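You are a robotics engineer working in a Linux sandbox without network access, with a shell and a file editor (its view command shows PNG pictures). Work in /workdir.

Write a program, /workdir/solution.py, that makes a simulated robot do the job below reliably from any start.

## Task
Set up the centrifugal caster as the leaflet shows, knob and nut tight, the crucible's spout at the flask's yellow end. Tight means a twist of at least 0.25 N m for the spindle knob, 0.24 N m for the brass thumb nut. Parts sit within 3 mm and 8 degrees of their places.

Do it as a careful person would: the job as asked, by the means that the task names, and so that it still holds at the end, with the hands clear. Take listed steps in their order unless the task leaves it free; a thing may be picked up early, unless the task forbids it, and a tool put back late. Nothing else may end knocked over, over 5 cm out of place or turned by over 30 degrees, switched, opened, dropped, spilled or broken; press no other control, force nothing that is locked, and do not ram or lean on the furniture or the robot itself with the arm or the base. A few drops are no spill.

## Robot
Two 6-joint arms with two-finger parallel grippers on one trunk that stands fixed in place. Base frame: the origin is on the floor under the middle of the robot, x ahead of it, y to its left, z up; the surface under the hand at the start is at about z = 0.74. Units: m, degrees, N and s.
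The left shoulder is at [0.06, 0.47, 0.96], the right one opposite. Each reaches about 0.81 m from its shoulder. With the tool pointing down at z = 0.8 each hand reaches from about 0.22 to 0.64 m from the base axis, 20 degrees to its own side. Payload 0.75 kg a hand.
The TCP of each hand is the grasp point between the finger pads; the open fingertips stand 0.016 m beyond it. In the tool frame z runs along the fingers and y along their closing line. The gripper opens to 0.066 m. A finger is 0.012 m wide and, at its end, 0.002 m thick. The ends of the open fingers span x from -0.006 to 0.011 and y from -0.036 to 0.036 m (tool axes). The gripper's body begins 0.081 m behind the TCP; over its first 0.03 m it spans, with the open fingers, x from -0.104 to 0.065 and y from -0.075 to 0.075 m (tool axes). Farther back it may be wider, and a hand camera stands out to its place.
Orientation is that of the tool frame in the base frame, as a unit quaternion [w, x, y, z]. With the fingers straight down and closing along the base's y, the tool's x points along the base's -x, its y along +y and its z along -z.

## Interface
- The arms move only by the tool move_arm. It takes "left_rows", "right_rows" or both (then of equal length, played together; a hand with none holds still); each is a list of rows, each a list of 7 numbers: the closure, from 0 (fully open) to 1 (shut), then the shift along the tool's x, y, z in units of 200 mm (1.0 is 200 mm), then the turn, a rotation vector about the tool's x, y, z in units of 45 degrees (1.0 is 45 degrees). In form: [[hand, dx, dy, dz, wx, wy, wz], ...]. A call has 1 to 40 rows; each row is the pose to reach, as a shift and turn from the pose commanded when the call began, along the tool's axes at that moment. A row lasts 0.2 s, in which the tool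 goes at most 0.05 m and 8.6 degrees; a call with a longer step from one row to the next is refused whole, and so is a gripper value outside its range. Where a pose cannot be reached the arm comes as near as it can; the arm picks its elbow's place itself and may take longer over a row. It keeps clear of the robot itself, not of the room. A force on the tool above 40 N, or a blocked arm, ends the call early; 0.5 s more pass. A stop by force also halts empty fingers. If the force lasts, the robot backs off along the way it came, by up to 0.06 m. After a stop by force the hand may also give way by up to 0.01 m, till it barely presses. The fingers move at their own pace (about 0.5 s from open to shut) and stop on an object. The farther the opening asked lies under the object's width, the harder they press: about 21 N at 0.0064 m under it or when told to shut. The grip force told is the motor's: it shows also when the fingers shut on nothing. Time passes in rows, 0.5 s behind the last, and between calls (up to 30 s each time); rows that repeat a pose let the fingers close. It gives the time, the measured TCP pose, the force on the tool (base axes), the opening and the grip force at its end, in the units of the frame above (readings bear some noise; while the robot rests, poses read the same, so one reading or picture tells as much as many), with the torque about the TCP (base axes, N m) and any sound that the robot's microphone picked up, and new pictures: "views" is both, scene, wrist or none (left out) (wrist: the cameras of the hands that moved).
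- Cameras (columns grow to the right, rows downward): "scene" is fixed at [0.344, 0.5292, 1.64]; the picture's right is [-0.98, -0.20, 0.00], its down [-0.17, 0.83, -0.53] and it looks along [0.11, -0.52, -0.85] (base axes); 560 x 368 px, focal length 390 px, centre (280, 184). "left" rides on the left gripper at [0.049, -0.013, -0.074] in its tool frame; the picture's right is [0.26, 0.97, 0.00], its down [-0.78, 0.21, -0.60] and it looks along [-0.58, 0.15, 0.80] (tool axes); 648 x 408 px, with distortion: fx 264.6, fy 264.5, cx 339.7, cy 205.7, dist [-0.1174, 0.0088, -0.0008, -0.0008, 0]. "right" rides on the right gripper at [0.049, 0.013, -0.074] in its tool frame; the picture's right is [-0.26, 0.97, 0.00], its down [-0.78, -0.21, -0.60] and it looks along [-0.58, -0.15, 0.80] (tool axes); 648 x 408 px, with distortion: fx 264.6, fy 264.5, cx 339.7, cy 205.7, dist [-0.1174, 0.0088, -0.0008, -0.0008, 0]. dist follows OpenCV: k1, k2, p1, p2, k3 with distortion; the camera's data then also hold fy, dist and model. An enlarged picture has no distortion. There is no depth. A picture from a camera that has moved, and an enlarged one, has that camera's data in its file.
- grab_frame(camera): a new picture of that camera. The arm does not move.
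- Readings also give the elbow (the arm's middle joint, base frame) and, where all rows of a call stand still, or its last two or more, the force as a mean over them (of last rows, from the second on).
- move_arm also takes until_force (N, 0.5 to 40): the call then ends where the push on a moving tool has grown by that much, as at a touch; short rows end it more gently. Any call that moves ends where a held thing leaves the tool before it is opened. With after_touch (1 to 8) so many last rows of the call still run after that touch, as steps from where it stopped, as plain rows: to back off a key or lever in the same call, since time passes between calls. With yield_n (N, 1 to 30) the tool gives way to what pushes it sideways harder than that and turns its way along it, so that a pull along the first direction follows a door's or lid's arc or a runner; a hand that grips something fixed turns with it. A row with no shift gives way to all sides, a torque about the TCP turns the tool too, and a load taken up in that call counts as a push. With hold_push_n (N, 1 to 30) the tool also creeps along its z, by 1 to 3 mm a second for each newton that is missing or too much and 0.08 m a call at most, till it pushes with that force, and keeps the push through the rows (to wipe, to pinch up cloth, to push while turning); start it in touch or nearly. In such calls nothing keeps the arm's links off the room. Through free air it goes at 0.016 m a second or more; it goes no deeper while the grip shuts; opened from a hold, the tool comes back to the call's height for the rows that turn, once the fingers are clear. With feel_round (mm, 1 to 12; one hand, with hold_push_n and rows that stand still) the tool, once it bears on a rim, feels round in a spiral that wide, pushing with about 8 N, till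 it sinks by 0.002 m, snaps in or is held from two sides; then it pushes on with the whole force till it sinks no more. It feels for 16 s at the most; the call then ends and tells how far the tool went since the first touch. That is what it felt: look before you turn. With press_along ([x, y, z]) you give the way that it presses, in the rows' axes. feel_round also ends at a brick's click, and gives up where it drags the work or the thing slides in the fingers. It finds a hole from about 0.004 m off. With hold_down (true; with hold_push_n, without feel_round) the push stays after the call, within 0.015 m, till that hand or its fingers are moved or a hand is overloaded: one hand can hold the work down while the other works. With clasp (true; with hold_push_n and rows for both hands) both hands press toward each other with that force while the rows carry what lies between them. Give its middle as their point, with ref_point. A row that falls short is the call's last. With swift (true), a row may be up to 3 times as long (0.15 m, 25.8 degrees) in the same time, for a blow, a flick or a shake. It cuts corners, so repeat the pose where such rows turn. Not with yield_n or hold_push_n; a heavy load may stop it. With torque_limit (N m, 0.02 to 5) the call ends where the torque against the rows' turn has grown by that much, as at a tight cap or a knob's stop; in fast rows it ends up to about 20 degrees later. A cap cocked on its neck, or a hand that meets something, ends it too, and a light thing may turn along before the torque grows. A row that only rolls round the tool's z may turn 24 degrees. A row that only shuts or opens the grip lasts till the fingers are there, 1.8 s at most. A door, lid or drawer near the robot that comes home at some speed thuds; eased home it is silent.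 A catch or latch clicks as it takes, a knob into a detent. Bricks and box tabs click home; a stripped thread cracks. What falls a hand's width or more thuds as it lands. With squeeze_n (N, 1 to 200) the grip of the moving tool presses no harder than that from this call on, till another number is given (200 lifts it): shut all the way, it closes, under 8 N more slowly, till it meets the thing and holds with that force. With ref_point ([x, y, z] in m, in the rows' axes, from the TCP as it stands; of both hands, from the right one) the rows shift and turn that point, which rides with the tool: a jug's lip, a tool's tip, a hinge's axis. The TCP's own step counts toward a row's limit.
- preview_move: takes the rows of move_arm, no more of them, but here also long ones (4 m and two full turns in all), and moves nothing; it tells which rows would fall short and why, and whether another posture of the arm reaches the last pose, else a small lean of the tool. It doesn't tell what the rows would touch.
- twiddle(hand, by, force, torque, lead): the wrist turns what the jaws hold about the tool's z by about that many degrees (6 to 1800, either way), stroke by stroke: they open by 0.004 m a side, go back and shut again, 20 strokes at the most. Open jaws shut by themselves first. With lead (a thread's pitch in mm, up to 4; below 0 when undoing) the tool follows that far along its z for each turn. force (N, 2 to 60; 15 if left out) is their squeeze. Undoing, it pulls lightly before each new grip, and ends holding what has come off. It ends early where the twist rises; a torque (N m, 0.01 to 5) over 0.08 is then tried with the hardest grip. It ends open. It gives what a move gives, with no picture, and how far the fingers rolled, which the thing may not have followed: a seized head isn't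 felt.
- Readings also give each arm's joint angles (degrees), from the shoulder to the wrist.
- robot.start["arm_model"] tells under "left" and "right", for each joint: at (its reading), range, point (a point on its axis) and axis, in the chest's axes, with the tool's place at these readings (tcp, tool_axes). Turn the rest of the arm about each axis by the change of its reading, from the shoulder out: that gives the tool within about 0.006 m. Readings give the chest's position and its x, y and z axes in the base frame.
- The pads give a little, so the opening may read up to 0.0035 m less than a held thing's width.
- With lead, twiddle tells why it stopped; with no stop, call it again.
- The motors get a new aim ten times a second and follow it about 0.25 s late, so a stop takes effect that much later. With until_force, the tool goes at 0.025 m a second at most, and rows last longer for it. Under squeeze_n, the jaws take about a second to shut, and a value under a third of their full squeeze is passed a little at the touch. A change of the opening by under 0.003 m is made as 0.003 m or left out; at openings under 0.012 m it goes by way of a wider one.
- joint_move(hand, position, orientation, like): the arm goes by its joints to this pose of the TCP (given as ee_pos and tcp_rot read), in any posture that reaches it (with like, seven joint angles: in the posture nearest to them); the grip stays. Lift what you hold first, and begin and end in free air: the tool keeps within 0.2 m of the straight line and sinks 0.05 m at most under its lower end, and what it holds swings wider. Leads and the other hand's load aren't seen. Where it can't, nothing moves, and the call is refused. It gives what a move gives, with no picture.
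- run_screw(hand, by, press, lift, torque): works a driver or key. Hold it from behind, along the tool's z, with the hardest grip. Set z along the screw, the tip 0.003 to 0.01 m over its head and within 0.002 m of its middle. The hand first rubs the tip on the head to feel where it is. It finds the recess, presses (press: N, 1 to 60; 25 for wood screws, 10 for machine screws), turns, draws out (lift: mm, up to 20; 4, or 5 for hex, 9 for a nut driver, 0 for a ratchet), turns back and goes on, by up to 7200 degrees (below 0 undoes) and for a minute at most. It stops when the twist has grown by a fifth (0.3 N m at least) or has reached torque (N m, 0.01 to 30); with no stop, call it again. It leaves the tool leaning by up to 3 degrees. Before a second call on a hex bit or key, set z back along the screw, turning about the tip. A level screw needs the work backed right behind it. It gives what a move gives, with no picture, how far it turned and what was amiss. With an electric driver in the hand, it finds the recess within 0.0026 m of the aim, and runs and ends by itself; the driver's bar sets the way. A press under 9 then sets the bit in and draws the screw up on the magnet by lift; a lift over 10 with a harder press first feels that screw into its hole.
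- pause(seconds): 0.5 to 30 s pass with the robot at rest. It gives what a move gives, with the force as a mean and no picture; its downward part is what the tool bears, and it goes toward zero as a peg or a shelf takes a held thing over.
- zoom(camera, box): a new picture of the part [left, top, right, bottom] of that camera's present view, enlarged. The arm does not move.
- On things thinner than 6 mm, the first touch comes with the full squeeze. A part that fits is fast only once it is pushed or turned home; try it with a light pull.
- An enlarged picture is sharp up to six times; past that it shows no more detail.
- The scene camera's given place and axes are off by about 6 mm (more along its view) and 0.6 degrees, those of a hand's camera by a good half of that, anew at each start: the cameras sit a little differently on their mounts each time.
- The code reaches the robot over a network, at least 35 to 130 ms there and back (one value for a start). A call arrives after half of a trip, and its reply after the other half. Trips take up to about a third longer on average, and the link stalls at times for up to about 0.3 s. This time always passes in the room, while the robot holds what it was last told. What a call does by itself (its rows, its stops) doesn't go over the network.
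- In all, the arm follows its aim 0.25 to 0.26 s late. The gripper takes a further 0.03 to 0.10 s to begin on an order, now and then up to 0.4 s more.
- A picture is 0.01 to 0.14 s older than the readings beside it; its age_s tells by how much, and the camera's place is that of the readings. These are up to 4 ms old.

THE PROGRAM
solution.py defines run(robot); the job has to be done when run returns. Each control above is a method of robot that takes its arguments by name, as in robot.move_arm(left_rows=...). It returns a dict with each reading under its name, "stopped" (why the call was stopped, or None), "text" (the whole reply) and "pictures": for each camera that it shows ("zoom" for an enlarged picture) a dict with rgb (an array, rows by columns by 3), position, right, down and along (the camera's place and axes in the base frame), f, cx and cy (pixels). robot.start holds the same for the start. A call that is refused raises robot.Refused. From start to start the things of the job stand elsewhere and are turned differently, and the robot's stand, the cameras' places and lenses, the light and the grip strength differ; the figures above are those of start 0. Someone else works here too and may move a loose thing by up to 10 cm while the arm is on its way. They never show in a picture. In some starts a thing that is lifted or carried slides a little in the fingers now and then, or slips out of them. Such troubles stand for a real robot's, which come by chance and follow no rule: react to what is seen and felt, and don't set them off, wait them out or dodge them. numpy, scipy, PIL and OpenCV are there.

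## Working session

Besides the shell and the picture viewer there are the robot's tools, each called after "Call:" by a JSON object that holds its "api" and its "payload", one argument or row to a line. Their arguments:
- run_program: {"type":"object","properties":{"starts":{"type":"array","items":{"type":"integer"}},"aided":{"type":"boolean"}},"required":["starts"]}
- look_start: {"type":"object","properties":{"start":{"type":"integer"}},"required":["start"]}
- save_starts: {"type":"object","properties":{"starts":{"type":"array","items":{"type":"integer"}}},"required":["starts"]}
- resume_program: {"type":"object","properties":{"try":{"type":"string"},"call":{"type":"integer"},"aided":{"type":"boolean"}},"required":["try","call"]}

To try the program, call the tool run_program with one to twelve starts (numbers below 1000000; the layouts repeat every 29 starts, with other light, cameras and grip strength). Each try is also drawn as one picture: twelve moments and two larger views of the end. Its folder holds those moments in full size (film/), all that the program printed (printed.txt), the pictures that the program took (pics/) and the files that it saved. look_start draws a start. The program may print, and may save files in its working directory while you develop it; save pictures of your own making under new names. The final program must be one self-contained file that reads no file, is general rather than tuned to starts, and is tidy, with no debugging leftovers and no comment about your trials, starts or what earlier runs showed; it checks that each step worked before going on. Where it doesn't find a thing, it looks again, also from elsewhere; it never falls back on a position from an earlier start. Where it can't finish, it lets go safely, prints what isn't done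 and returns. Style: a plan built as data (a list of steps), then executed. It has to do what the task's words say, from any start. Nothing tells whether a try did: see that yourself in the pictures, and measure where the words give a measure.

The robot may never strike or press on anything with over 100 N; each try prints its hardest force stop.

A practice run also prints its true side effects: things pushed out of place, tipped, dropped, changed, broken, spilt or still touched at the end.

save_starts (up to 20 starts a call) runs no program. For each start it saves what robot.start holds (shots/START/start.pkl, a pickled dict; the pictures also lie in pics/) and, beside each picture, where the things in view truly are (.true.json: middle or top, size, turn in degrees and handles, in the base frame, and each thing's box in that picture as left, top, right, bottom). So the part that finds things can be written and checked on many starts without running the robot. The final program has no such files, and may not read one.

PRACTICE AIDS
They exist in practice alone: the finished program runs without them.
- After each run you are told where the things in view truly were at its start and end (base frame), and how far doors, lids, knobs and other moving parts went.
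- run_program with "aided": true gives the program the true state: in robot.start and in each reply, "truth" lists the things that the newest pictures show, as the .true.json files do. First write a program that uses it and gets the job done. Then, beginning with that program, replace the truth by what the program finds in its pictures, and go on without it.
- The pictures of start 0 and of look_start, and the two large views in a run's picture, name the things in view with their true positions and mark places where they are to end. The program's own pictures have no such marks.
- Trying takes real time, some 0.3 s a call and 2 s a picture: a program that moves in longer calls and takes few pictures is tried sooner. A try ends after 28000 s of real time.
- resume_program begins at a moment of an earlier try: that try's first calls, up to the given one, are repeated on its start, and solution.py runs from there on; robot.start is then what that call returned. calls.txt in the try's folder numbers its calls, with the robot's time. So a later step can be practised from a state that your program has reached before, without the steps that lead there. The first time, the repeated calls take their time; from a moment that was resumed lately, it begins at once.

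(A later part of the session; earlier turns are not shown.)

```bash
cd /workdir && cat src/i_skills.py
```

```text
# ------------------------------------------------------------------ the skills

PITCH = 1.5 * MM
PLAY = slack(0.4, 0.2, 0.1, 1.5)
JOINT_DRAG = 0.15
RUBS = np.array([(3.5, 0), (4.5, 2.5), (3.5, 0), (6, 3), (4, 1), (8, 2)]) * MM


class Seat(namedtuple("Seat", "anchor place entries loose aside swing")):
    """A part's place on the base or the arm, and the way there as the plan gives it."""

    @property
    def T(self):
        return self.anchor.T @ self.place

    def turned(self, angle):
        return self._replace(place=self.place @ pose(R=rz(angle)))

    def holding(self, hand, height, short=0.0):
        """The tool's pose that holds its part at this height over the seat, or so much nearer to the shoulder."""
        tool = self.T @ pose(UP * height) @ inv(hand.held.T)
        return pose(short * unit((hand.shoulder - wrist_of(tool)) * (1, 1, 0))) @ tool

    def miss(self, hand):
        return between(self.T, hand.T @ hand.held.T)

    def catches(self, T):
        """Whether a part at T is on the seat's pin or within its rim."""
        miss = between(self.T, T)
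        return norm(miss[:2]) < 6 * MM and -0.01 < miss[2] < self.entries[0] - 3 * MM

    def bears(self, T):
        """Whether a part at T sits on the seat; one that is down on its pins is centred by them."""
        miss = between(self.T, T)
        return norm(miss[:2]) < (2.5 if self.loose else 5) * MM and abs(miss[2]) < 3 * MM and norm(miss[3:]) < 6 * DEG


class Fitter(Workplace):
    """Takes parts from the bench and puts them on the caster."""

    # -------------------------------------------------------------- taking and letting go

    def approach(self, hand, part, grasp):
        hand.grip(grasp.opening)
        self.travel(hand, backed(part.T, grasp, 0.06))
        for height, near, doubt in ((60, 15, 15), (24, 4, 5), (4, 3, 3)):
            hand.go(backed(part.T, grasp, height * MM), near * MM, near * MM, 0.01)
            if not self.sight(hand, part, doubt * MM):
                self.miss(part, hand)
                raise Trouble(f"the {part.name} is not where it was")
        hand.go(part.T @ grasp.G, 1.5 * MM, 1.2 * MM, 3 * MM)
        if norm(between(hand.T, part.T @ grasp.G)[:3]) > 4 * MM:
            self.misgrasps[part.name, hand, grasp.width] += 1
            raise Trouble(f"the fingers do not get to the {part.name}")

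    def pinch(self, hand, part, grasp):
        hand.grip(0.0)
        if abs(hand.gap + 1 * MM - grasp.width) > 3.5 * MM:
            self.misgrasps[part.name, hand, grasp.width] += 1
            raise Trouble(f"the fingers missed the {part.name}")

    def grab(self, part, move):
        hand, grasp = move.hand, move.grasp
        self.approach(hand, part, grasp)
        self.pinch(hand, part, grasp)
        middle = apply(inv(hand.T) @ part.T @ grasp.G, PAD)
        part.T, part.held = pose((0, -middle[1], 0)) @ inv(hand.T) @ part.T, True
        hand.held, hand.grasp, hand.load = part, grasp, part.load

    def lift(self, hand):
        part, grasp, lying = hand.held, hand.grasp, hand.T @ hand.held.T
        away = backed(hand.T @ inv(grasp.G), grasp, 0.04 if grasp.slant else 0.022)
        hand.follow(hand.line(away, 8 * MM), free=False)
        if hand.T[2, 3] < away[2, 3] - 0.013 and hand.effort(hand.q, hand.load) > 0.88:
            hand.strength *= min(hand.effort(hand.q, hand.load), 0.98)
            self.set_down(hand, flattened(hand.T @ part.T, lying[2, 3]))
            raise Trouble(f"the {part.name} is too heavy to lift from there")
        self.check_held(hand)

    def check_held(self, hand):
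        near = apply(hand.held.T, hand.held.shape.skin)
        self.find_held(hand, hand.picture(near[norm(near) < 0.1], 8 * MM))

    def let_go(self, hand):
        hand.grip(release_opening(hand.grasp))
        hand.empty()

    def lay_down(self, hand, goal):
        self.travel(hand, raised(goal, 0.02) @ inv(hand.held.T))
        try:
            self.check_held(hand)
        except Trouble:
            if not hand.holds():
                raise
        self.set_down(hand, goal)

    def set_down(self, hand, goal):
        part = hand.held
        hand.follow(hand.line(raised(goal, -2 * MM) @ inv(part.T), 4 * MM), free=False)
        if apply(hand.T @ part.T, part.shape.corners)[:, 2].min() > goal[2, 3] + 7 * MM:
            self.obstacles.append(Body(part.name, goal))
            raise Trouble(f"something lies where the {part.name} was to be laid")
        self.let_go(hand)
        part.T = flattened(part.T, goal[2, 3])
        hand.rise(0.03, 0.01)
        if not self.sight(hand, part, 8 * MM):
            self.miss(part, hand)
            raise Trouble(f"the {part.name} did not stay where it was laid")

    def shift(self, part, move):
        """Take a part to another place on the bench."""
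        self.grab(part, move)
        self.lift(move.hand)
        self.lay_down(move.hand, move.goal)

    def slide(self, part, move):
        """Draw a part nearer while the bench bears most of it."""
        self.grab(part, move)
        move.hand.load *= 0.35
        self.set_down(move.hand, move.goal)

    def put_aside(self, hand):
        grasp = hand.grasp._replace(G=inv(hand.held.T))
        move = stopover(self, Body(hand.held.name, hand.T @ hand.held.T), [Move(0, hand, grasp, None)])
        if not move.hand:
            raise Trouble(f"there is no place to lay the {hand.held.name} down")
        self.lay_down(hand, move.goal)

    def lower_anywhere(self, hand):
        """Let the held part down onto whatever is under it."""
        while apply(hand.T @ hand.held.T, hand.held.shape.corners)[:, 2].min() > BENCH + 3 * MM:
            height = hand.T[2, 3]
            hand.rise(-6 * MM)
            if hand.T[2, 3] > height - 2 * MM:
                break
        self.let_go(hand)

    # -------------------------------------------------------------- putting parts on the caster

    def caster(self):
        return {self.base: slack(), self.rotor: PLAY} if self.rotor else {self.base: slack()}

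    def around(self, hand, seat):
        """Points of the caster near a seat, and as far from it as it takes to see some past what is held."""
        skin = apply(seat.anchor.T, seat.anchor.shape.skin)
        shown = apply(seat.anchor.T, outline(hand.view, hand.T, seat.anchor, self.screens(hand))[0])
        return np.vstack([skin[norm(skin - seat.T[:3, 3]) < 0.07], shown[norm(shown - seat.T[:3, 3]).argsort()[:90]]])

    def look_at_seat(self, hand, seat, doubt):
        return self.look(hand, {seat.anchor: None, **self.caster()}, doubt, self.around(hand, seat))

    def hover(self, hand, seat):
        """Bring the held part over its seat, coming from the shoulder's side and looking on the way."""
        self.travel(hand, hand.eased(seat.holding(hand, seat.entries[0] + 0.03, seat.aside + 3 * MM)))
        seen = self.look_at_seat(hand, seat, 0.012)
        for height, short, near, pace in ((17, 0.4 * seat.aside, 4, 8), (7, 0, 2.5, 4)):
            hand.go(seat.holding(hand, seat.entries[0] + height * MM, short), near * MM, 4 * MM, pace * MM, 3)
            seen |= self.look_at_seat(hand, seat, near * MM if seen else 0.012)
        if not (seen or seat.aside):
            raise Trouble(f"the caster's {seat.anchor.name} does not show as it should")

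    def bring(self, hand, seat, height):
        heights = np.linspace(seat.miss(hand)[2], height, len(hand.line(seat.holding(hand, height), 2.5 * MM)) + 1)
        hand.follow([hand.eased(seat.holding(hand, z)) for z in heights[1:]], free=False)

    def enter(self, hand, seat):
        """Get the held part onto each pin, and past each rim, that it meets on its way down."""
        ways, tries = [(0, 0)] * 3 * seat.loose + list(RUBS), Counter()
        while True:
            miss = seat.miss(hand)
            ahead = seat.entries[seat.entries < miss[2] + 7 * MM * norm(miss[3:5]) + 2.5 * MM]
            if len(ahead) < len(seat.entries) and norm(miss[:2]) > 7 * MM:
                raise Trouble(f"the {hand.held.name} has come down beside its seat")
            if not len(ahead):
                return
            entry = ahead[0]
            if tries[entry] == len(ways):
                raise Trouble(f"the {hand.held.name} does not go on")
            if tries[entry] and miss[2] > entry - 1.8 * MM or miss[2] > entry + 9 * MM:
                self.bring(hand, seat, entry + 6 * MM)
                self.look_at_seat(hand, seat, 2 * MM)
            radius, short = ways[tries[entry]]
            if radius:
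                height = min(seat.miss(hand)[2], entry + 0.5 * MM)
                hand.rub(seat.holding(hand, height, short * (hand.load < HEAVY)), hand.held.T[:3, 3], radius)
            else:
                self.bring(hand, seat, entry - 6 * MM)
            self.look_at_seat(hand, seat, 2 * MM)
            tries[entry] += 1

    def swing_in(self, hand, seat):
        """Get the held part onto its first pin turned as suits the hand, and turn it back above the second."""
        def cost(angle):
            tool = seat.turned(angle).holding(hand, seat.entries[0] + 0.02)
            strain = strain_at(hand, hand.grasp, tool @ hand.held.T, 0.0, hand.load)
            return strain + 2 * abs(angle) if self.passes(hand, tool, 0.015) else np.inf

        swing = min((seat.swing * k / 3 for k in (0, 1, -1, 2, -2, 3, -3)), key=cost)
        first, height = seat.turned(swing)._replace(entries=seat.entries[:1]), seat.entries[1] + 5 * MM
        self.hover(hand, first)
        self.enter(hand, first)
        self.bring(hand, first, height)
        self.look_at_seat(hand, seat, 2 * MM)
        for angles in np.linspace(swing, 0, round(abs(swing) / (8 * DEG)) * 8).reshape(-1, 8):
            hand.follow([hand.eased(seat.turned(angle).holding(hand, height)) for angle in angles], free=False)
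            self.look_at_seat(hand, seat, 2 * MM)

    def lower(self, hand, seat):
        """Lower the held part onto its seat, a piece at a time, working it loose where it sticks."""
        lowest = 0.0 if seat.loose else -2 * MM
        for _ in range(8):
            height = max(seat.miss(hand)[2] - 0.016, lowest)
            self.bring(hand, seat, height)
            if seat.miss(hand)[2] > height + 6 * MM:
                hand.rub(seat.holding(hand, seat.miss(hand)[2]), hand.held.T[:3, 3], RUBS[0, 0])
                self.look_at_seat(hand, seat, 2 * MM)
            if seat.miss(hand)[2] < (3 if height == lowest else 1.5) * MM:
                return

    def centre(self, hand, seat):
        """Lift the held part and set it down again till it is in the middle of its seat."""
        for near in np.linspace(0.9, 1.8, 8) * MM:
            self.look_at_seat(hand, seat, 2 * MM)
            if norm(seat.miss(hand)[:2]) < near:
                return
            hand.follow([raised(hand.T, 3 * MM)] + [seat.holding(hand, height * MM) for height in (4, 4, 4, 2, 0.5)],
                        free=False)

    def mount(self, hand, seat):
        """Put the held part on its seat and let go."""
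        if not seat.catches(hand.T @ hand.held.T):
            self.lift(hand)
            (self.swing_in if seat.swing else self.hover)(hand, seat)
        self.enter(hand, seat)
        self.lower(hand, seat)
        if seat.loose:
            self.centre(hand, seat)
        self.let_go(hand)

    def inspect(self, hand, part, seat):
        """Rise till a part on the caster shows, and measure it: on its seat, where it was let go, or stuck or
        tilted on its way down."""
        free = {part: slack(2, 3, 2, 6 * (part.kind.symmetry < ROUND)), **self.caster()}
        tilts = [np.eye(3)] + [turn(rz(k * np.pi / 4)[:, 0] * a * DEG) for k, a in product(range(8), (10, 22))]
        guesses = [[part.T]] + [[seat.T @ pose(UP * height, tilt) for tilt in tilts]
                                for height in np.arange(0, seat.entries[0] + 6 * MM, 5 * MM)]
        for _ in range(4):
            hand.rise(0.025, 6 * MM)
            part.T, screens = seat.T, self.screens(hand)
            if not in_sight(hand.view, hand.T, part, screens, 0.4):
                continue
            self.look_at_seat(hand, seat, 4 * MM)
            focus = np.vstack([apply(seat.T, part.shape.corners), self.around(hand, seat)])
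            if self.look(hand, free, 3 * MM, focus) and seat.bears(part.T):
                return
            focus = np.vstack([focus, apply(raised(seat.T, seat.entries[0]), part.shape.corners)])
            picture = hand.picture(apply(inv(hand.T), focus), 0.015)
            settle(picture, hand.T, part, guesses, screens, 0.015)
            if self.measure(hand, picture, free, 6):
                return
        self.miss(part, hand)
        raise Trouble(f"the {part.name} does not show on its seat")

    # -------------------------------------------------------------- turning a thread

    def stroke_for(self, part):
        """The hand, the grasp and the arc round the part's axis for the longest easy stroke."""
        best, yaws = (0.0, None, None, None), np.arange(-24, 24) * 7.5 * DEG
        for hand, lean in product(self.hands, LEANS[LEANS > 0]):
            grasp = grasp_for(PINCHES[part.name][0], 0.0, lean)
            poses = [pose(part.T[:3, 3], rz(yaw)) for yaw in yaws]
            arc = []
            for yaw, T in zip(yaws, poses):
                easy = strain_at(hand, grasp, T) < 3 and \
                    crowding(self, hand, part, grasp, raised(T, -9 * MM), False) < 2.5
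                arc = (arc + [yaw])[-17:] if easy else []
                worth = len(arc) - 2 * grasp.cost
                if len(arc) > 3 and (worth > best[0] or not best[1]):
                    best = worth, hand, grasp, (arc[-1], arc[0])
        if not best[1]:
            raise Trouble(f"no hand can turn the {part.name}")
        return best[1:]

    def swing(self, hand, part, grasp, first, last):
        """Take the hand round the part's axis. Gives the twist against it at the end."""
        yaws = np.linspace(first, last, int(abs(last - first) / (7.6 * DEG)) + 2)[1:]
        aims, _ = hand.leads([hand.readings_for(pose(part.T[:3, 3], rz(yaw)) @ grasp.G) for yaw in yaws])
        hand.send(aims + aims[-1:] * 2)
        return hand.reply[hand.side + "_ft_torque"][2]

    def screw(self, part, seat, twist):
        """Turn a knob or nut down its thread, stroke by stroke, till it takes more than this twist."""
        hand, grasp, (first, last) = self.stroke_for(part)
        self.approach(hand, part, grasp._replace(G=inv(part.T) @ pose(part.T[:3, 3], rz(first)) @ grasp.G))
        readings, peaks = [], []
        for _ in range(int(10 * 2 * np.pi / (first - last))):
            self.look(hand, {part: slack(0.3, 2, 0.1, 15), **self.caster()}, 3 * MM)
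            near = between(seat.T, part.T)[2] < 2 * MM
            self.pinch(hand, part, grasp)
            drag = np.clip(np.percentile(readings, 30), 0.05, 0.25) if len(readings) > 4 else JOINT_DRAG
            yaw, felt = first, [0.0]
            while yaw > last + DEG and min(felt[-2:]) < 1.8 * twist:
                here, yaw = yaw, max(last, yaw - (7.5 if max(felt) > 0.08 else 15) * DEG) if near else last
                felt.append(self.swing(hand, part, grasp, here, yaw) - drag)
            hand.grip(grasp.opening)
            readings += [felt[1] + drag] * (not near)
            peaks += [max(felt)] * bool(near and sorted(felt)[-2] > 1.1 * twist)
            if near and min(felt[-2:]) > 1.8 * twist or len(peaks) == 2:
                hand.rise(0.025, 6 * MM)
                return
            part.T = part.T @ pose(UP * PITCH * (yaw - first) / (2 * np.pi), rz(yaw - first))
            self.swing(hand, part, grasp, yaw, first)
            hand.go(pose(part.T[:3, 3], rz(first)) @ grasp.G, 2 * MM, 2 * MM, 3 * MM)
        raise Trouble(f"the {part.name} does not get tight")
```

```bash
cd /workdir && cat src/j_plan.py; sed -n 1,150p src/f_find.py
```

```text
# ------------------------------------------------------------------ the plan

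# seat: the part's place on the base or the arm; thread: how far over it the part is left, to be screwed down;
# entries: how far over that it meets a pin or a rim; loose: no pin centres it; aside: from how far to the side
# it comes, where it would hide its seat; swing: how far it may be turned above its last pin. In mm, degrees, N m.
Task = namedtuple("Task", "action part on seat entries loose aside swing thread twist",
                  defaults=[None, None, (), False, 0, 0, 0, 0])
PLAN = [
    Task("locate", "base"),
    Task("find", "parts"),
    Task("make room for", "arm"),
    Task("fit", "arm", "base", (0, 0, 62), entries=[38, 9], aside=70, swing=24),
    Task("fit", "collar", "base", (0, 0, 74), entries=[26]),
    Task("fit", "knob", "base", (0, 0, 84), entries=[7], thread=9),
    Task("tighten", "knob", "base", (0, 0, 84), twist=0.25),
    Task("fit", "large weight", "arm", (-120, 0, 12), entries=[52.5]),
    Task("fit", "large weight", "arm", (-120, 0, 24), entries=[40.5]),
    Task("fit", "small weight", "arm", (-120, 0, 36), entries=[28.5]),
    Task("fit", "nut", "arm", (-120, 0, 48), entries=[9.5], thread=7),
    Task("tighten", "nut", "arm", (-120, 0, 48), twist=0.24),
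    Task("fit", "cradle", "arm", (142, 0, 12), entries=[7]),
    Task("fit", "carriage", "arm", (68, 0, 12), entries=[7]),
    Task("fit", "crucible", "arm", (68, 0, 20), entries=[8], loose=True),
    Task("fit", "flask", "arm", (142, 0, 21), entries=[45, 32], loose=True),
]
FITS = [task for task in PLAN if task.action == "fit"]
ATTEMPTS = 8


class Job(Fitter):
    def seat_of(self, task):
        return Seat(self.base if task.on == "base" else self.rotor, pose((task.seat + UP * task.thread) * MM),
                    np.array(task.entries) * MM, task.loose, task.aside * MM, task.swing * DEG)

    def part_for(self, task):
        """A loose part of the kind that the step needs; what has gone missing is searched for first."""
        self.search_lost()
        if all(part.name != task.part for part in self.loose) and self.survey([task.part]):
            raise Trouble(f"no {task.part} is to be seen")
        seat = self.seat_of(task).T
        return min((part for part in self.loose if part.name == task.part), key=lambda part: norm((part.T - seat)[:3, 3]))

    def search_lost(self):
        while self.lost:
            self.survey([self.lost[-1].name], self.lost[-1].T[:3, 3])
            self.lost.pop()

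    def ready_move(self, part, goal, lift):
        """The move that takes the part to its goal, after laying it down elsewhere if that helps."""
        ideal = best_move(self, part, None, goal, lift)
        for tolerance in (3, 5, 7, np.inf, np.inf) if ideal.hand else ():
            direct = best_move(self, part, part.T, goal, lift)
            if direct.cost < ideal.cost + tolerance:
                return direct
            firsts = pickups(self, part)
            detour = stopover(self, part, firsts, ideal)
            if direct.hand and not detour.hand:
                return direct
            if not detour.hand:
                detour = stopover(self, part, pickups(self, part, 400), ideal)
            if not detour.hand:
                detour = stopover(self, part, firsts, toward=ideal.hand) if firsts else slide_for(self, part)
            if not detour.hand:
                break
            (self.shift if firsts else self.slide)(part, detour)
        raise Trouble(f"no grasp takes the {part.name} to its place")

    def attach(self, part):
        """Count a part as one with the arm from now on."""
        self.loose = [other for other in self.loose if other is not part]
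        if self.rotor:
            self.rotor.shape = self.rotor.shape.joined(part.shape, inv(self.rotor.T) @ part.T)
        else:
            self.rotor = part

    @contextmanager
    def imagine(self, tasks):
        """For a while, think of these steps as done."""
        loose, self.loose = self.loose, [part for part in self.loose if part.name != "arm"]
        for task in tasks:
            self.attach(Body(task.part, self.seat_of(task).T))
        yield
        self.loose, self.rotor = loose, None

    # -------------------------------------------------------------- the steps

    def locate(self, _):
        self.base = None
        for hand in self.hands:
            hand.jump(joints_for(hand.shoulder, hand.home))
        self.find_base()

    def find(self, _):
        wanted = Counter(task.part for task in FITS) - Counter(part.name for part in self.loose)
        missing = self.survey(sorted(wanted.elements(), key=lambda name: -KINDS[name].patch[4]))
        if missing:
            raise Trouble("not to be seen: " + ", ".join(missing))
        self.find_leaflet()

    def make_room_for(self, _):
        """Move away the parts that would be hard to get at once the arm is on."""
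        self.search_lost()
        for part in [part for part in self.loose if part.name != "arm"]:
            number = max(k for k, task in enumerate(FITS) if task.part == part.name)
            task, others = FITS[number], list(self.loose)
            with self.imagine(FITS[:number]):
                later = best_move(self, part, part.T, None)
            if later.cost < 1 and not later.grasp.slant:
                continue
            firsts = pickups(self, part)
            if firsts and (later.cost > firsts[0].cost + 1 or later.grasp.slant):
                with self.imagine(FITS[:number]):
                    ideal = best_move(self, part, None, self.seat_of(task).T)
                    self.loose = others
                    detour = stopover(self, part, firsts, ideal)
                if detour.hand:
                    self.shift(part, detour)

    def fit(self, task):
        seat, part = self.seat_of(task), self.part_for(task)
        move = self.ready_move(part, seat.T, seat.entries[0] + 0.03)
        hand, seat = move.hand, seat._replace(place=inv(seat.anchor.T) @ move.goal)
        self.grab(part, move)
        try:
            self.mount(hand, seat)
        except Trouble as trouble:
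            fell_on = part.held and not hand.holds() and norm(seat.miss(hand)[:2]) < 0.01
            if not (fell_on or part.held and seat.catches(hand.T @ part.T) and not seat.loose):
                raise
            print(f"fit the {part.name}: {trouble}")
            self.let_go(hand)
            self.recover()
        self.inspect(hand, part, seat)
        if not seat.bears(part.T):
            raise Trouble(f"the {part.name} does not sit right")
        if not task.thread:
            self.attach(part)

    def tighten(self, task):
        part = self.part_for(task)
        self.screw(part, self.seat_of(task), task.twist)
        self.attach(part)

    # -------------------------------------------------------------- when a step goes wrong

    def recover(self):
        """Get the hands free of whatever they touch, and lay down what they hold."""
        for hand in self.hands:
            if hand.held and not hand.holds():
                self.miss(hand.held, hand)
            if not hand.held:
                hand.grip(min(WIDEST, hand.gap + 0.012))
            if hand.T[2, 3] < 1.0 and not (self.base and self.passes(hand, hand.T, 0.019)):
                hand.rise(0.06, 0.01)
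            hand.renew_aim()
            if hand.held:
                self.put_aside(hand)

    def carry_out(self, task):
        """Do a step, trying again where it goes wrong. Gives whether it is done."""
        for attempt in range(ATTEMPTS):
            try:
                if attempt:
                    self.recover()
                getattr(self, task.action.replace(" ", "_"))(task)
                return True
            except (Trouble, self.robot.Refused) as trouble:
                print(f"{task.action} the {task.part}: {trouble}")
        return False

    def withdraw(self):
        for attempt in range(5):
            with suppress(Trouble, self.robot.Refused):
                for hand in self.hands:
                    if hand.held and attempt > 2:
                        self.lower_anywhere(hand)
                self.recover()
                for hand in self.hands:
                    self.travel(hand, hand.home)
                return


def run(robot):
    job = Job(robot)
    left = list(dropwhile(job.carry_out, PLAN))
    job.withdraw()
    print("Not done: " + "; ".join(f"{task.action} the {task.part}" for task in left) if left
          else "The caster is set up.")
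# ------------------------------------------------------------------ finding things on the bench

CELL = 2.5 * MM
GRID = np.stack(np.meshgrid(np.arange(0.1, 0.85, CELL), np.arange(-0.65, 0.65, CELL), indexing="ij"), -1)
TINT = np.array([[1 / 3, 1 / 3, 1 / 3], [1, -1, 0], [0, 1, -1]], np.float32)


def flattened(T, z=BENCH):
    return pose((T[0, 3], T[1, 3], z), rz(yaw_of(T)))


def covered(picture, carrier, bodies):
    """The pixels that these bodies take up, and a little more."""
    mask = np.zeros(picture.rgb.shape[:2], np.uint8)
    for body in bodies:
        for solid in body.shape.solids:
            corners = apply(in_camera(picture, carrier, body), solid.corners)
            if corners[:, 2].max() > 0.02:
                cv2.fillConvexPoly(mask, cv2.convexHull(picture.project(corners).astype(np.int32)), 1)
    return cv2.dilate(mask, np.ones((5, 5), np.uint8)) > 0


def likeness(tints, tint):
    leeway = np.array([0.28, 0.05 + 0.25 * abs(tint[1]), 0.05 + 0.25 * abs(tint[2])], np.float32)
    return np.exp(-0.5 * (((tints - np.float32(tint)) / leeway) ** 2).sum(-1))


class PlanView:
    """A picture laid out on the bench as tints, without what the `known` bodies take up."""

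    def __init__(self, picture, carrier, known):
        camera = carrier @ picture.mount
        self.eye = camera[:3, 3]
        points = apply(inv(camera), np.dstack([GRID, np.full(GRID.shape[:2], BENCH)]))
        uv = picture.project(points).astype(np.float32)
        free = cv2.remap(np.uint8(~covered(picture, carrier, known)), uv, None, cv2.INTER_NEAREST) > 0
        self.seen = free & picture.shows(uv) & (norm(GRID - self.eye[:2]) < 1.5 * (self.eye[2] - BENCH))
        tints = cv2.remap(picture.tone, uv, None, cv2.INTER_LINEAR) @ TINT.T
        plain = self.seen & (norm(tints[..., 1:]) < 0.15) & (tints[..., 0] > 4.4)
        self.bench = np.median(tints[plain], 0) if plain.any() else np.float32([5, 0, 0])
        self.tints = (tints - self.bench) * self.seen[..., None]
        around = cv2.medianBlur(np.uint8((self.tints[..., 0] * 100 + 128).clip(0, 255)), 41) / 100 - 1.28
        self.odd = 1 - np.exp(-((self.tints[..., 0] - around) / 0.1) ** 2 - (norm(self.tints[..., 1:]) / 0.1) ** 2)

    def guesses(self, kind, most=4):
        """For each patch that has the tint and size of this kind, the poses that would explain it."""
        middle, (length, width) = np.array(kind.patch[:3]) * MM, np.array(kind.patch[3:]) * MM
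        nearer = 1 - middle[2] / (self.eye[2] - BENCH)
        like = np.float32(likeness(self.tints, kind.tint) * self.odd - 0.25) * self.seen
        count = int(np.ceil((120 if length > 0.2 else 36) / kind.symmetry))
        yaws = np.arange(count) * 2 * np.pi / kind.symmetry / count
        half = int((np.hypot(length, width) / 2 + 0.02) / CELL / nearer)
        cells = np.stack(np.mgrid[-half:half + 1, -half:half + 1], -1) * CELL * nearer
        scores = []
        for yaw in yaws:
            out = (abs(cells @ rz(yaw)[:2, :2]) - (length / 2, width / 2)).max(-1)
            inner, ring = out <= 0, (out > 3 * MM) & (out < 14 * MM)
            scores.append(cv2.filter2D(like, -1, np.float32(inner / inner.sum() - ring / ring.sum())))
        best = np.max(scores, 0)
        for _ in range(most):
            cell = np.unravel_index(best.argmax(), best.shape)
            if best[cell] < 0.15:
                return
            spot = np.r_[self.eye[:2] + (GRID[cell] - self.eye[:2]) * nearer, BENCH + middle[2]]
            yield [pose(spot, rz(yaw)) @ pose(-middle) for yaw, score in zip(yaws, scores)
                   if score[cell] > 0.75 * best[cell]]
            best[norm(GRID - GRID[cell]) < 0.02 + width / 2] = 0


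def snap(picture, carrier, body, poses, screens, reach):
    """Give the body the best of these poses, shifted by up to `reach` onto the picture's edges."""
    best, camera = (-1.0, poses[0]), carrier @ picture.mount
    for T in poses:
        body.T = T
        points, uv, normal = outline(picture, carrier, body, screens, 120)
        if len(points) > 15:
            scale = picture.f / np.median(apply(in_camera(picture, carrier, body), points)[:, 2])
            shift, score = best_shift(picture, uv, normal, reach * scale, max(1, round(1.4 * MM * scale)))
            axes = picture.mount if body.held else camera
            if score > best[0]:
                best = score, pose(axes[:3, :2] @ shift / scale) @ body.T
    body.T = best[1]
    return best[0]


def settle(picture, carrier, body, groups, screens, reach):
    """Fit a body as it is, then from the best of each group of poses, till it fits well; keep the best."""
    results = []
    for poses in [None] + groups:
        if poses:
            snap(picture, carrier, body, poses, screens, reach)
        for span in (20, 8):
            fit([picture], carrier, slack(), {body: slack(2, 2, 3, 3 * (body.kind.symmetry < ROUND))}, screens, span)
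        results.append((body.support * in_sight(picture, carrier, body, screens), body.T))
        if results[-1][0] > 0.75:
            break
    body.support, body.T = max(results, key=itemgetter(0))


def slide_along(picture, carrier, body, screens, reach):
    """Shift a long body along itself till its marks lie on the picture's edges."""
    marks = Body(body.name, body.T, shape=body.shape.marks)
    snap(picture, carrier, marks, [body.T @ pose((x, 0, 0)) for x in np.arange(-reach, reach, 3 * MM)], screens, 2 * MM)
    body.T = marks.T


def marks_support(picture, carrier, body, screens):
    """How much of what tells a part's ends apart is in the picture; not a number where that is hidden."""
    marks = Body(body.name, body.T, shape=body.shape.marks)
    fit([picture], carrier, slack(), {marks: slack(0.5, 0.5)}, [other for other in screens if other is not body], 4)
    return marks.support if marks.seen > 12 else np.nan


def share_seen(picture, carrier, body, screens):
    eye = inv(in_camera(picture, carrier, body))[:3, 3]
    facing = body.shape.facing(eye)[:, :3]
    whole = (~body.shape.hides(eye, facing, -0.15 * MM)).sum()
    return len(outline(picture, carrier, body, screens, len(facing))[0]) / max(whole, 1)


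def in_sight(picture, carrier, body, screens, share=0.3):
    """Whether enough of a part shows to measure it; of the long arm a stretch will do."""
    return body.name == "arm" or share_seen(picture, carrier, body, screens) > share


def pin_contrast(picture, hand, T):
    """How uneven the picture is on the hub where a base at T would have its drive pin."""
    pin, hub, spindle = (covered(picture, hand.T, [Body("pin", T, shape=add_pin(Shape(), *sizes))])
                         for sizes in ((24, 0, 3.5, 62, 71), (0, 0, 32, 60.7, 62), (0, 0, 7.5, 62, 102)))
    tones = picture.blurred(1.0).mean(2)[pin & hub & ~spindle & ~covered(picture, hand.T, [hand.jaws()])]
    return tones.std() + 0.01 if len(tones) > 0.3 * pin.sum() else np.nan


def leaflet_in(pictures, camera, base):
    """The upright sheet behind the base whose outline the pictures show best: its score and pose."""
    maps = np.max([picture.edge_maps(1) for picture in pictures], 0)
    corners = np.array([(0, -210, 3), (0, 210, 3), (132, 210, 265), (132, -210, 265)]) * MM
    sides = np.linspace(corners, np.roll(corners, -1, 0), 20, axis=1)
    spots = base.T[:3, 3] + np.mgrid[0.07:0.36:0.005, -0.3:0.3:0.005, 0:1].reshape(3, -1).T
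    results = []
    for yaw in np.arange(-30, 31, 1.5) * DEG:
        uv = pictures[-1].project(apply(inv(camera), spots[:, None, None] + sides @ rz(yaw).T))
        du, dv = np.moveaxis(uv[:, :, -1:] - uv[:, :, :1], -1, 0)
        shown = pictures[-1].shows(uv)
        u, v = np.moveaxis((uv + 0.5).astype(int) * shown[..., None], -1, 0)
        scores = (maps[np.round(np.arctan2(du, -dv) * 8 / np.pi).astype(int) % 8, v, u] * shown).mean((1, 2))
        results.append((scores.max(), pose(spots[scores.argmax()], rz(yaw))))
    return max(results, key=itemgetter(0))
```

```bash
cd /workdir && cat src/e_hand.py
```

```text
# ------------------------------------------------------------------ the robot's arms

UPPER_ARM, FOREARM, HAND, KINK = 0.3059, 0.3, 0.1997, 11.31 * DEG
JOINT_RANGE = np.array([[-170, -100, 28.5, -150, 10, -173], [170, 69.5, 170, 150, 124, 173]]) * DEG
FLANGE = np.array([[0, 0, 1.0], [0, 1, 0], [-1, 0, 0]])
DOWN = np.diag([-1.0, 1, -1])
WIDEST = 0.066
TRUNK_FRONT, TRUNK_TOP = 0.178, 0.847
SHOULDER_TORQUE, HEAVY = 12.0, 0.5
PRESS = 5 * MM
OUTERMOST = np.vstack([oblong(-15, 15, -75, 75, -81), oblong(0, 59, -25, 25, -80), oblong(-24, 24, -56, 56, -45),
                       oblong(-104, 30, -25, 25, -105), oblong(-30, 30, -25, 25, -150)]) * MM


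class Trouble(Exception):
    """Something did not go as planned."""


def chain(shoulder, q):
    """The tool's pose at these joint angles, and a point on each joint's axis with that axis."""
    R0 = rz(q[0])
    elbow = shoulder + R0 @ ry(q[1] + KINK) @ UP * UPPER_ARM
    R2 = R0 @ ry(q[1] + q[2] - np.pi / 2)
    wrist = elbow + R2[:, 0] * FOREARM
    R4 = R2 @ rx(q[3]) @ ry(q[4])
    T = pose(wrist + R4[:, 0] * HAND, R4 @ rx(q[5]) @ FLANGE)
    return T, [shoulder, shoulder, elbow, wrist, wrist, wrist], [UP, R0[:, 1], R0[:, 1], R2[:, 0], R4[:, 1], R4[:, 0]]


def jacobian(shoulder, q):
    """How the tool shifts and turns, in its own axes, with each joint."""
    T, points, axes = chain(shoulder, q)
    return np.c_[np.cross(axes, T[:3, 3] - points) @ T[:3, :3], axes @ T[:3, :3]].T


def wrist_of(T):
    return T[:3, 3] - HAND * T[:3, 2]


def joints_for(shoulder, T):
    w = wrist_of(T) - shoulder
    d = np.clip(norm(w), 0.05, UPPER_ARM + FOREARM - 1e-4)
    waist = np.arctan2(w[1], w[0])
    lift = np.arctan2(norm(w[:2]), w[2]) - np.arccos((UPPER_ARM ** 2 + d * d - FOREARM ** 2) / (2 * UPPER_ARM * d))
    bend = np.pi - np.arccos((UPPER_ARM ** 2 + FOREARM ** 2 - d * d) / (2 * UPPER_ARM * FOREARM))
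    M = (rz(waist) @ ry(lift + bend - np.pi / 2)).T @ T[:3, :3] @ FLANGE.T
    return np.array([waist, lift - KINK, bend + KINK, np.arctan2(M[1, 0], -M[2, 0]),
                     np.arccos(np.clip(M[0, 0], -1, 1)), np.arctan2(M[0, 1], M[0, 2])])


def tool_turn(heading=0.0, lean=0.0, cant=0.0):
    """Fingers down, then leaned so that they point toward a heading, and canted to one side."""
    return rz(heading) @ rx(cant) @ ry(-lean) @ DOWN


class Errors:
    """What the pictures have told about the readings: offsets of the six joints and a shift in the
    room, as a Gaussian process over the posture, the load and the time."""

    def __init__(self):
        self.states, self.slopes, self.values, self.noises = np.zeros((0, 8)), [], [], []
        self.weights = np.zeros((0, 9))
        self.count = 0

    @staticmethod
    def kernel(a, b):
        apart = a[:, None] - b
        near = np.exp(-0.5 * (norm(apart[..., :6])[..., None] / (20 * DEG)) ** 2)
        lately = 0.6 ** abs(apart[..., 7:])
        load = (a[:, None, 6:7] * b[:, 6:7]) * np.array([0, 1, 1, 0.5, 0.5, 0])
        joints = 3 ** 2 + 1.2 ** 2 * np.exp(-0.5 * (apart[..., :6] / (35 * DEG)) ** 2) + 0.2 ** 2 * near + 4 * load
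        shift = np.array([15, 15, 3]) ** 2 + 0.7 ** 2 * near + 0.5 ** 2 * lately
        return np.concatenate([(joints + 0.1 ** 2 * lately) * DEG ** 2, shift * MM ** 2], -1)

    def at(self, q, load):
        return (self.kernel(np.r_[q, load, self.count][None], self.states)[0] * self.weights).sum(0)

    def learn(self, q, load, slope, value, noise):
        self.count += 1
        self.states = np.vstack([self.states, np.r_[q, load, self.count]])[-60:]
        self.slopes, self.values, self.noises = (
            (old + [new])[-60:] for old, new in ((self.slopes, slope), (self.values, value), (self.noises, noise)))
        J, n = np.array(self.slopes), len(self.states)
        K = np.einsum("aik,abk,bjk->aibj", J, self.kernel(self.states, self.states), J, optimize=True)
        K[np.arange(n), :, np.arange(n)] += self.noises
        solved = np.linalg.solve(K.reshape(6 * n, 6 * n), np.ravel(self.values))
        self.weights = np.einsum("aik,ai->ak", J, solved.reshape(n, 6))


class Hand:
    """An arm with its gripper and camera. Poses given to it and taken from it are true ones."""

    def __init__(self, robot, side):
        self.robot, self.side = robot, side
        self.sign = 1 if side == "left" else -1
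        self.shoulder = np.array([0.06, 0.47 * self.sign, 0.96])
        self.flip = np.array([-self.sign, 1, 1, -self.sign, 1, -self.sign])
        self.errors, self.held, self.grasp, self.load, self.opening = Errors(), None, None, 0.0, WIDEST
        self.extra_sag, self.extra_rub, self.strength = np.zeros(6), np.zeros(6), SHOULDER_TORQUE
        self.read(robot.start)
        self.aim, self.aim_known = self.q, False
        self.lens = robot.start["pictures"][side]
        self.told_mount = self.mount = inv(self.read_pose(self.q)) @ camera_pose(self.lens)
        self.view = Picture(self.lens, self.mount)
        self.home = pose((0.28, 0.42 * self.sign, 1.06), DOWN)

    def read_pose(self, q):
        return chain(self.shoulder, q)[0]

    def true_pose(self, q):
        error = self.errors.at(q, self.load)
        return pose(error[6:]) @ self.read_pose(q + error[:6])

    def readings_for(self, T):
        q = joints_for(self.shoulder, T)
        for _ in range(3):
            error = self.errors.at(q, self.load)
            q = joints_for(self.shoulder, pose(-error[6:]) @ T) - error[:6]
        return q

    @property
    def T(self):
        return self.true_pose(self.q)

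    def read(self, reply):
        self.reply = reply
        self.gap = reply[self.side + "_finger_gap"]
        self.q = np.delete(reply[self.side + "_joint angles"], 2) * DEG * self.flip
        turned = Rotation.from_quat(np.roll(reply[self.side + "_tcp_rot"], -1)).as_matrix()
        self.sharpen(pose(reply[self.side + "_ee_pos"], turned), 0.04 * DEG)

    def sharpen(self, T, doubt):
        """Bring the joint readings into line with a reading of the tool's pose."""
        weights = 1 / slack(0.12, 0.12, 0.06, 0.06)
        J = jacobian(self.shoulder, self.q) * weights[:, None]
        miss = between(self.read_pose(self.q), T) * weights
        self.q = self.q + np.linalg.solve(J.T @ J + np.eye(6) / doubt ** 2, J.T @ miss)

    def learn(self, T, covariance):
        """Take in that a picture shows the tool at T."""
        error = self.errors.at(self.q, self.load)
        for _ in range(2):
            guess = pose(error[6:]) @ self.read_pose(self.q + error[:6])
            slope = np.c_[jacobian(self.shoulder, self.q + error[:6]), np.r_[guess[:3, :3].T, np.zeros((3, 3))]]
            miss = between(guess, T)
            value = miss + slope @ error
            spread = np.r_[[(2 * DEG) ** 2] * 6, [(5 * MM) ** 2] * 3][:, None] * slope.T
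            error = error + spread @ np.linalg.solve(slope @ spread + covariance, miss)
        self.errors.learn(self.q, self.load, slope, value, covariance)

    def lag(self, q, way):
        """How far the soft joints stay from their aim when they come from below (1) or above (-1)."""
        T, points, axes = chain(self.shoulder, q)
        sinks = -np.cross(axes, T[:3, 3] - points)[:, 2]
        out = norm((points[3] - self.shoulder)[:2])
        sag = sinks * (np.array([0, 0, 0.8, 2.2, 2.0, 0]) + self.load * np.array([0, 2.1, 3.5, 9, 9, 0]))
        sag[1] += 3.1 * out
        rub = np.array([0.14, 0.55 + 0.47 * sag[1], 0.45, 0.15, 0.2, 0.2])
        return (sag - way * rub) * DEG + self.extra_sag - way * self.extra_rub

    def send(self, aims, openings=None, **options):
        """Play these joint aims, one a row."""
        rows, last = [], self.aim
        for aim, opening in zip(aims, openings or [self.opening] * len(aims)):
            x = between(self.read_pose(last), self.read_pose(aim))
            count = int(max(norm(x[:3]) / 0.047, norm(x[3:]) / (8.2 * DEG))) + 1
            rows += [(last + (aim - last) * k / count, opening) for k in range(1, count + 1)]
            last = aim
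        for first in range(0, len(rows), 40):
            part, origin = rows[first:first + 40], self.read_pose(self.aim)
            options[self.side + "_rows"] = [
                np.r_[1 - opening / WIDEST, between(origin, self.read_pose(aim)) / slack(200, 200, 45, 45)].tolist()
                for aim, opening in part]
            self.read(self.robot.move_arm(**options))
            self.aim, self.opening = part[-1]
            if self.reply["stopped"] or "out of reach" in self.reply["text"]:
                self.aim, self.aim_known = self.q, False
            if self.reply["stopped"]:
                raise Trouble(f"the {self.side} arm stopped: {self.reply['stopped']}")

    def jump(self, q):
        """Go by the joints, after which the motors' aim is known exactly."""
        T = self.read_pose(q)
        self.read(self.robot.joint_move(
            hand=self.side, position=T[:3, 3].tolist(), like=np.insert(q * self.flip / DEG, 2, 0).tolist(),
            orientation=np.roll(Rotation.from_matrix(T[:3, :3]).as_quat(), 1).tolist()))
        self.aim, self.aim_known = q, True

    def renew_aim(self):
        if not self.aim_known:
            self.jump(np.clip(self.q - self.lag(self.q, 0), *JOINT_RANGE))

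    def leads(self, path):
        """The aims that lead the joints through these readings, and the way that each goes last."""
        way, aims = np.zeros(6), []
        for last, q in zip([self.q] + path, path):
            way = np.clip(way + (q - last) / (0.08 * DEG), -1, 1)
            aims.append(np.clip(q - self.lag(q, way), *JOINT_RANGE))
        return aims, way

    def follow(self, poses, free=True):
        """Go through these poses, one a row, and ease off so that the joints stay where they are.
        In free air a share of the miss is allowed for from then on."""
        path = [self.readings_for(T) for T in poses]
        aims, way = self.leads(path)
        self.send(aims + [aims[-1], np.clip(path[-1] - self.lag(path[-1], 0), *JOINT_RANGE)])
        if free:
            self.aim_known &= abs(self.q - path[-1])[[0, 3, 4, 5]].max() < 1.6 * DEG
            if norm(self.T[:3, 3] - poses[-1][:3, 3]) > 0.015:
                self.aim_known, self.extra_sag, self.extra_rub = False, np.zeros(6), np.zeros(6)
                raise Trouble(f"the {self.side} hand was held up")
            miss = 0.25 * np.clip(self.q - path[-1], -0.6 * DEG, 0.6 * DEG) * self.aim_known
            miss[1] *= way[1] > 0 or self.lifts(self.q, self.load)
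            self.extra_sag += miss
            self.extra_rub[1] -= miss[1] * way[1]
            self.renew_aim()

    def line(self, T, pace=0.02):
        """Poses from here to T, with the wrist on a straight line."""
        start = self.T
        x = between(start, T)
        count = int(max(norm(x[:3]) / pace, norm(x[3:]) / (6 * DEG))) + 1
        return [pose(wrist_of(start) * (1 - t) + wrist_of(T) * t, start[:3, :3] @ turn(x[3:] * t)) @ pose(UP * HAND)
                for t in np.arange(1, count + 1) / count]

    def go(self, T, across=5 * MM, height=6 * MM, pace=0.02, tries=5):
        """Go straight to T and correct till the tool is within these distances of it."""
        for _ in range(tries):
            goal = self.eased(T)
            miss = self.T[:3, 3] - goal[:3, 3]
            if norm(miss[:2]) < across and abs(miss[2]) < height and norm(between(self.T, goal)[3:]) < 1.2 * DEG:
                break
            self.follow(self.line(goal, pace))

    def rub(self, T, point, radius):
        """Go to T and press a little, sweeping a point of the tool to and fro in one direction after another.
        The shoulder presses; under a heavy load, which would take it too far, the elbow does."""
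        heavy = self.load > HEAVY
        q = self.readings_for(raised(self.eased(raised(T, -PRESS), heavy), 0 if heavy else PRESS))
        true, points, axes = chain(self.shoulder, q + self.errors.at(q, self.load)[:6])
        lever = np.cross(axes, apply(true, point) - points).T
        t = np.arange(1, 39)[:, None]
        sweeps = radius * np.sin(t * np.pi / 4) * np.c_[np.cos(t * np.pi / 38), np.sin(t * np.pi / 38), 0 * t]
        rolls = radius / 0.17 * np.sin(t * np.pi / 2.6)
        wiggle = np.c_[0 * t, 0 * t, np.linalg.solve(lever[:, 2:5], (sweeps - rolls * lever[:, 5]).T).T, rolls]
        aim = q - self.lag(q, np.eye(6)[2 if heavy else 1])
        aim[1] -= 0 if heavy else PRESS / lever[2, 1]
        self.send(list(np.clip(self.aim + np.minimum(t / 6, 1) * (aim + wiggle - self.aim), *JOINT_RANGE)) + [aim])

    def effort(self, q, load):
        """The share of its strength that the shoulder needs to lift the arm with a load."""
        T, points, _ = chain(self.shoulder, q)
        out = ([points[2], points[3], T[:3, 3]] - self.shoulder) @ rz(q[0])[:, 0]
        return out @ (9.5, 8.0, 3.5 + 9.81 * load) / self.strength

    def lifts(self, q, load):
        return self.effort(q, load) < 0.96

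    def gets_to(self, T):
        """Whether the way to T spares the shoulder a lift that is beyond it with what it holds now."""
        return self.lifts(self.q, self.load) or not self.held or \
            self.readings_for(raised(T, self.T[2, 3] - T[2, 3] - 0.03))[1] > self.q[1]

    def tipped(self, T, pivot, angle):
        """T, tipped about a point away from the shoulder."""
        return pose(pivot, turn(unit(np.cross(UP, wrist_of(T) - self.shoulder)) * angle)) @ pose(-pivot) @ T

    def eased(self, T, shoulder_rests=False):
        """T, tipped about the held part or the fingertips as far as it takes to reach it and to spare the
        shoulder a lift that is beyond it."""
        pivot, angles = (T @ self.held.T if self.held else T)[:3, 3], np.arange(-15, 5) * DEG
        _, lift, bend, *_ = np.transpose([self.readings_for(self.tipped(T, pivot, angle)) for angle in angles])
        resting, farthest = np.interp([self.q[1], JOINT_RANGE[1, 1] - DEG], np.maximum.accumulate(lift), angles)
        straightest = np.interp(-JOINT_RANGE[0, 2] - 2.5 * DEG, -bend, angles)
        wanted = resting if shoulder_rests or resting > 0 and not self.lifts(self.q, self.load) else 0.0
        return self.tipped(T, pivot, min(wanted, farthest, straightest))

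    def rise(self, height, pace=0.02):
        self.follow(self.line(self.eased(raised(self.T, height)), pace), free=False)

    def grip(self, opening):
        if opening != self.opening:
            self.send([self.aim], [opening])

    def holds(self):
        return self.gap > max(self.grasp.width - 6 * MM, 0.5 * MM)

    def empty(self):
        self.held.T, self.held.held = self.T @ self.held.T, False
        self.held, self.load = None, 0.0

    def strain(self, T, load=0.0, lifting=False):
        """How awkward a pose is; infinite where it is out of reach or the load cannot be lifted from it."""
        if norm(wrist_of(T) - self.shoulder) > 0.63:
            return np.inf
        q = self.readings_for(T)
        if (q < JOINT_RANGE[0] + 3 * DEG).any() or (q > JOINT_RANGE[1] - 3 * DEG).any():
            return np.inf
        room, effort = self.trunk_room(q), self.effort(q, load)
        if room < 4 * MM or lifting and effort > 0.965:
            return np.inf
        q = q / DEG
        return (max(0, 60 - q[2]) / 18) ** 2 + (max(0, 40 - q[4]) / 20) ** 2 + (q[3] / 70) ** 2 + (q[5] / 130) ** 2 \
            + max(0, 2 - room / 0.008) ** 2 + (25 if lifting else 8) * max(0, effort - 0.88)

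    def trunk_room(self, q):
        x, _, z = apply(self.read_pose(q), OUTERMOST).T
        return np.maximum(x - TRUNK_FRONT, z - TRUNK_TOP).min()

    def calibrate(self):
        """Find where the camera sits from where it shows the open fingers."""
        self.grip(WIDEST)
        jaws, here = self.jaws(), np.eye(4)
        picture = self.picture(oblong(0, 0, -0.036, 0.036, 0.01), 0.012)
        snap(picture, here, jaws, [pose(self.mount[:3, 2] * d * MM) for d in range(-15, 16, 3)], (), 0.012)
        for reach in (25, 10):
            fit([picture], here, slack(), {jaws: slack(5, 5, 0.07, 0.07)}, reach=reach)
        if jaws.support > 0.65:
            self.view.mount = self.mount = inv(jaws.T) @ self.mount
        return jaws.support > 0.65

    def jaws(self):
        return Body("jaws", np.eye(4), True, jaws_shape(round(self.gap / MM, 1)))

    def picture(self, points=None, margin=0.0):
        """A picture of the whole view, or enlarged so that it holds these points of the tool frame."""
        if points is None:
            data = self.robot.grab_frame(camera=self.side)["pictures"][self.side]
        else:
            X = apply(inv(self.mount), points)
            X = np.concatenate([X + (a, b, 0) for a in (-margin, margin) for b in (-margin, margin)])
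            flat = np.clip(X[:, :2] / np.maximum(X[:, 2:], 0.01), (-1.5, -1), (1.5, 1))
            r2, (k1, k2) = (flat ** 2).sum(1, keepdims=True), self.lens["dist"][:2]
            uv = flat * (1 + k1 * r2 + k2 * r2 ** 2) * self.lens["f"] + (self.lens["cx"], self.lens["cy"])
            whole = np.array(self.lens["rgb"].shape[1::-1])
            size = whole * np.clip((np.ptp(uv, axis=0) / whole).max(), 1 / 6, 0.9)
            corner = np.clip((uv.min(0) + uv.max(0) - size) / 2, 0, whole - size)
            box = np.r_[corner, corner + size].astype(int).tolist()
            data = self.robot.zoom(camera=self.side, box=box)["pictures"]["zoom"]
        self.sharpen(camera_pose(data) @ inv(self.told_mount), 0.1 * DEG)
        return Picture(data, self.mount)
```

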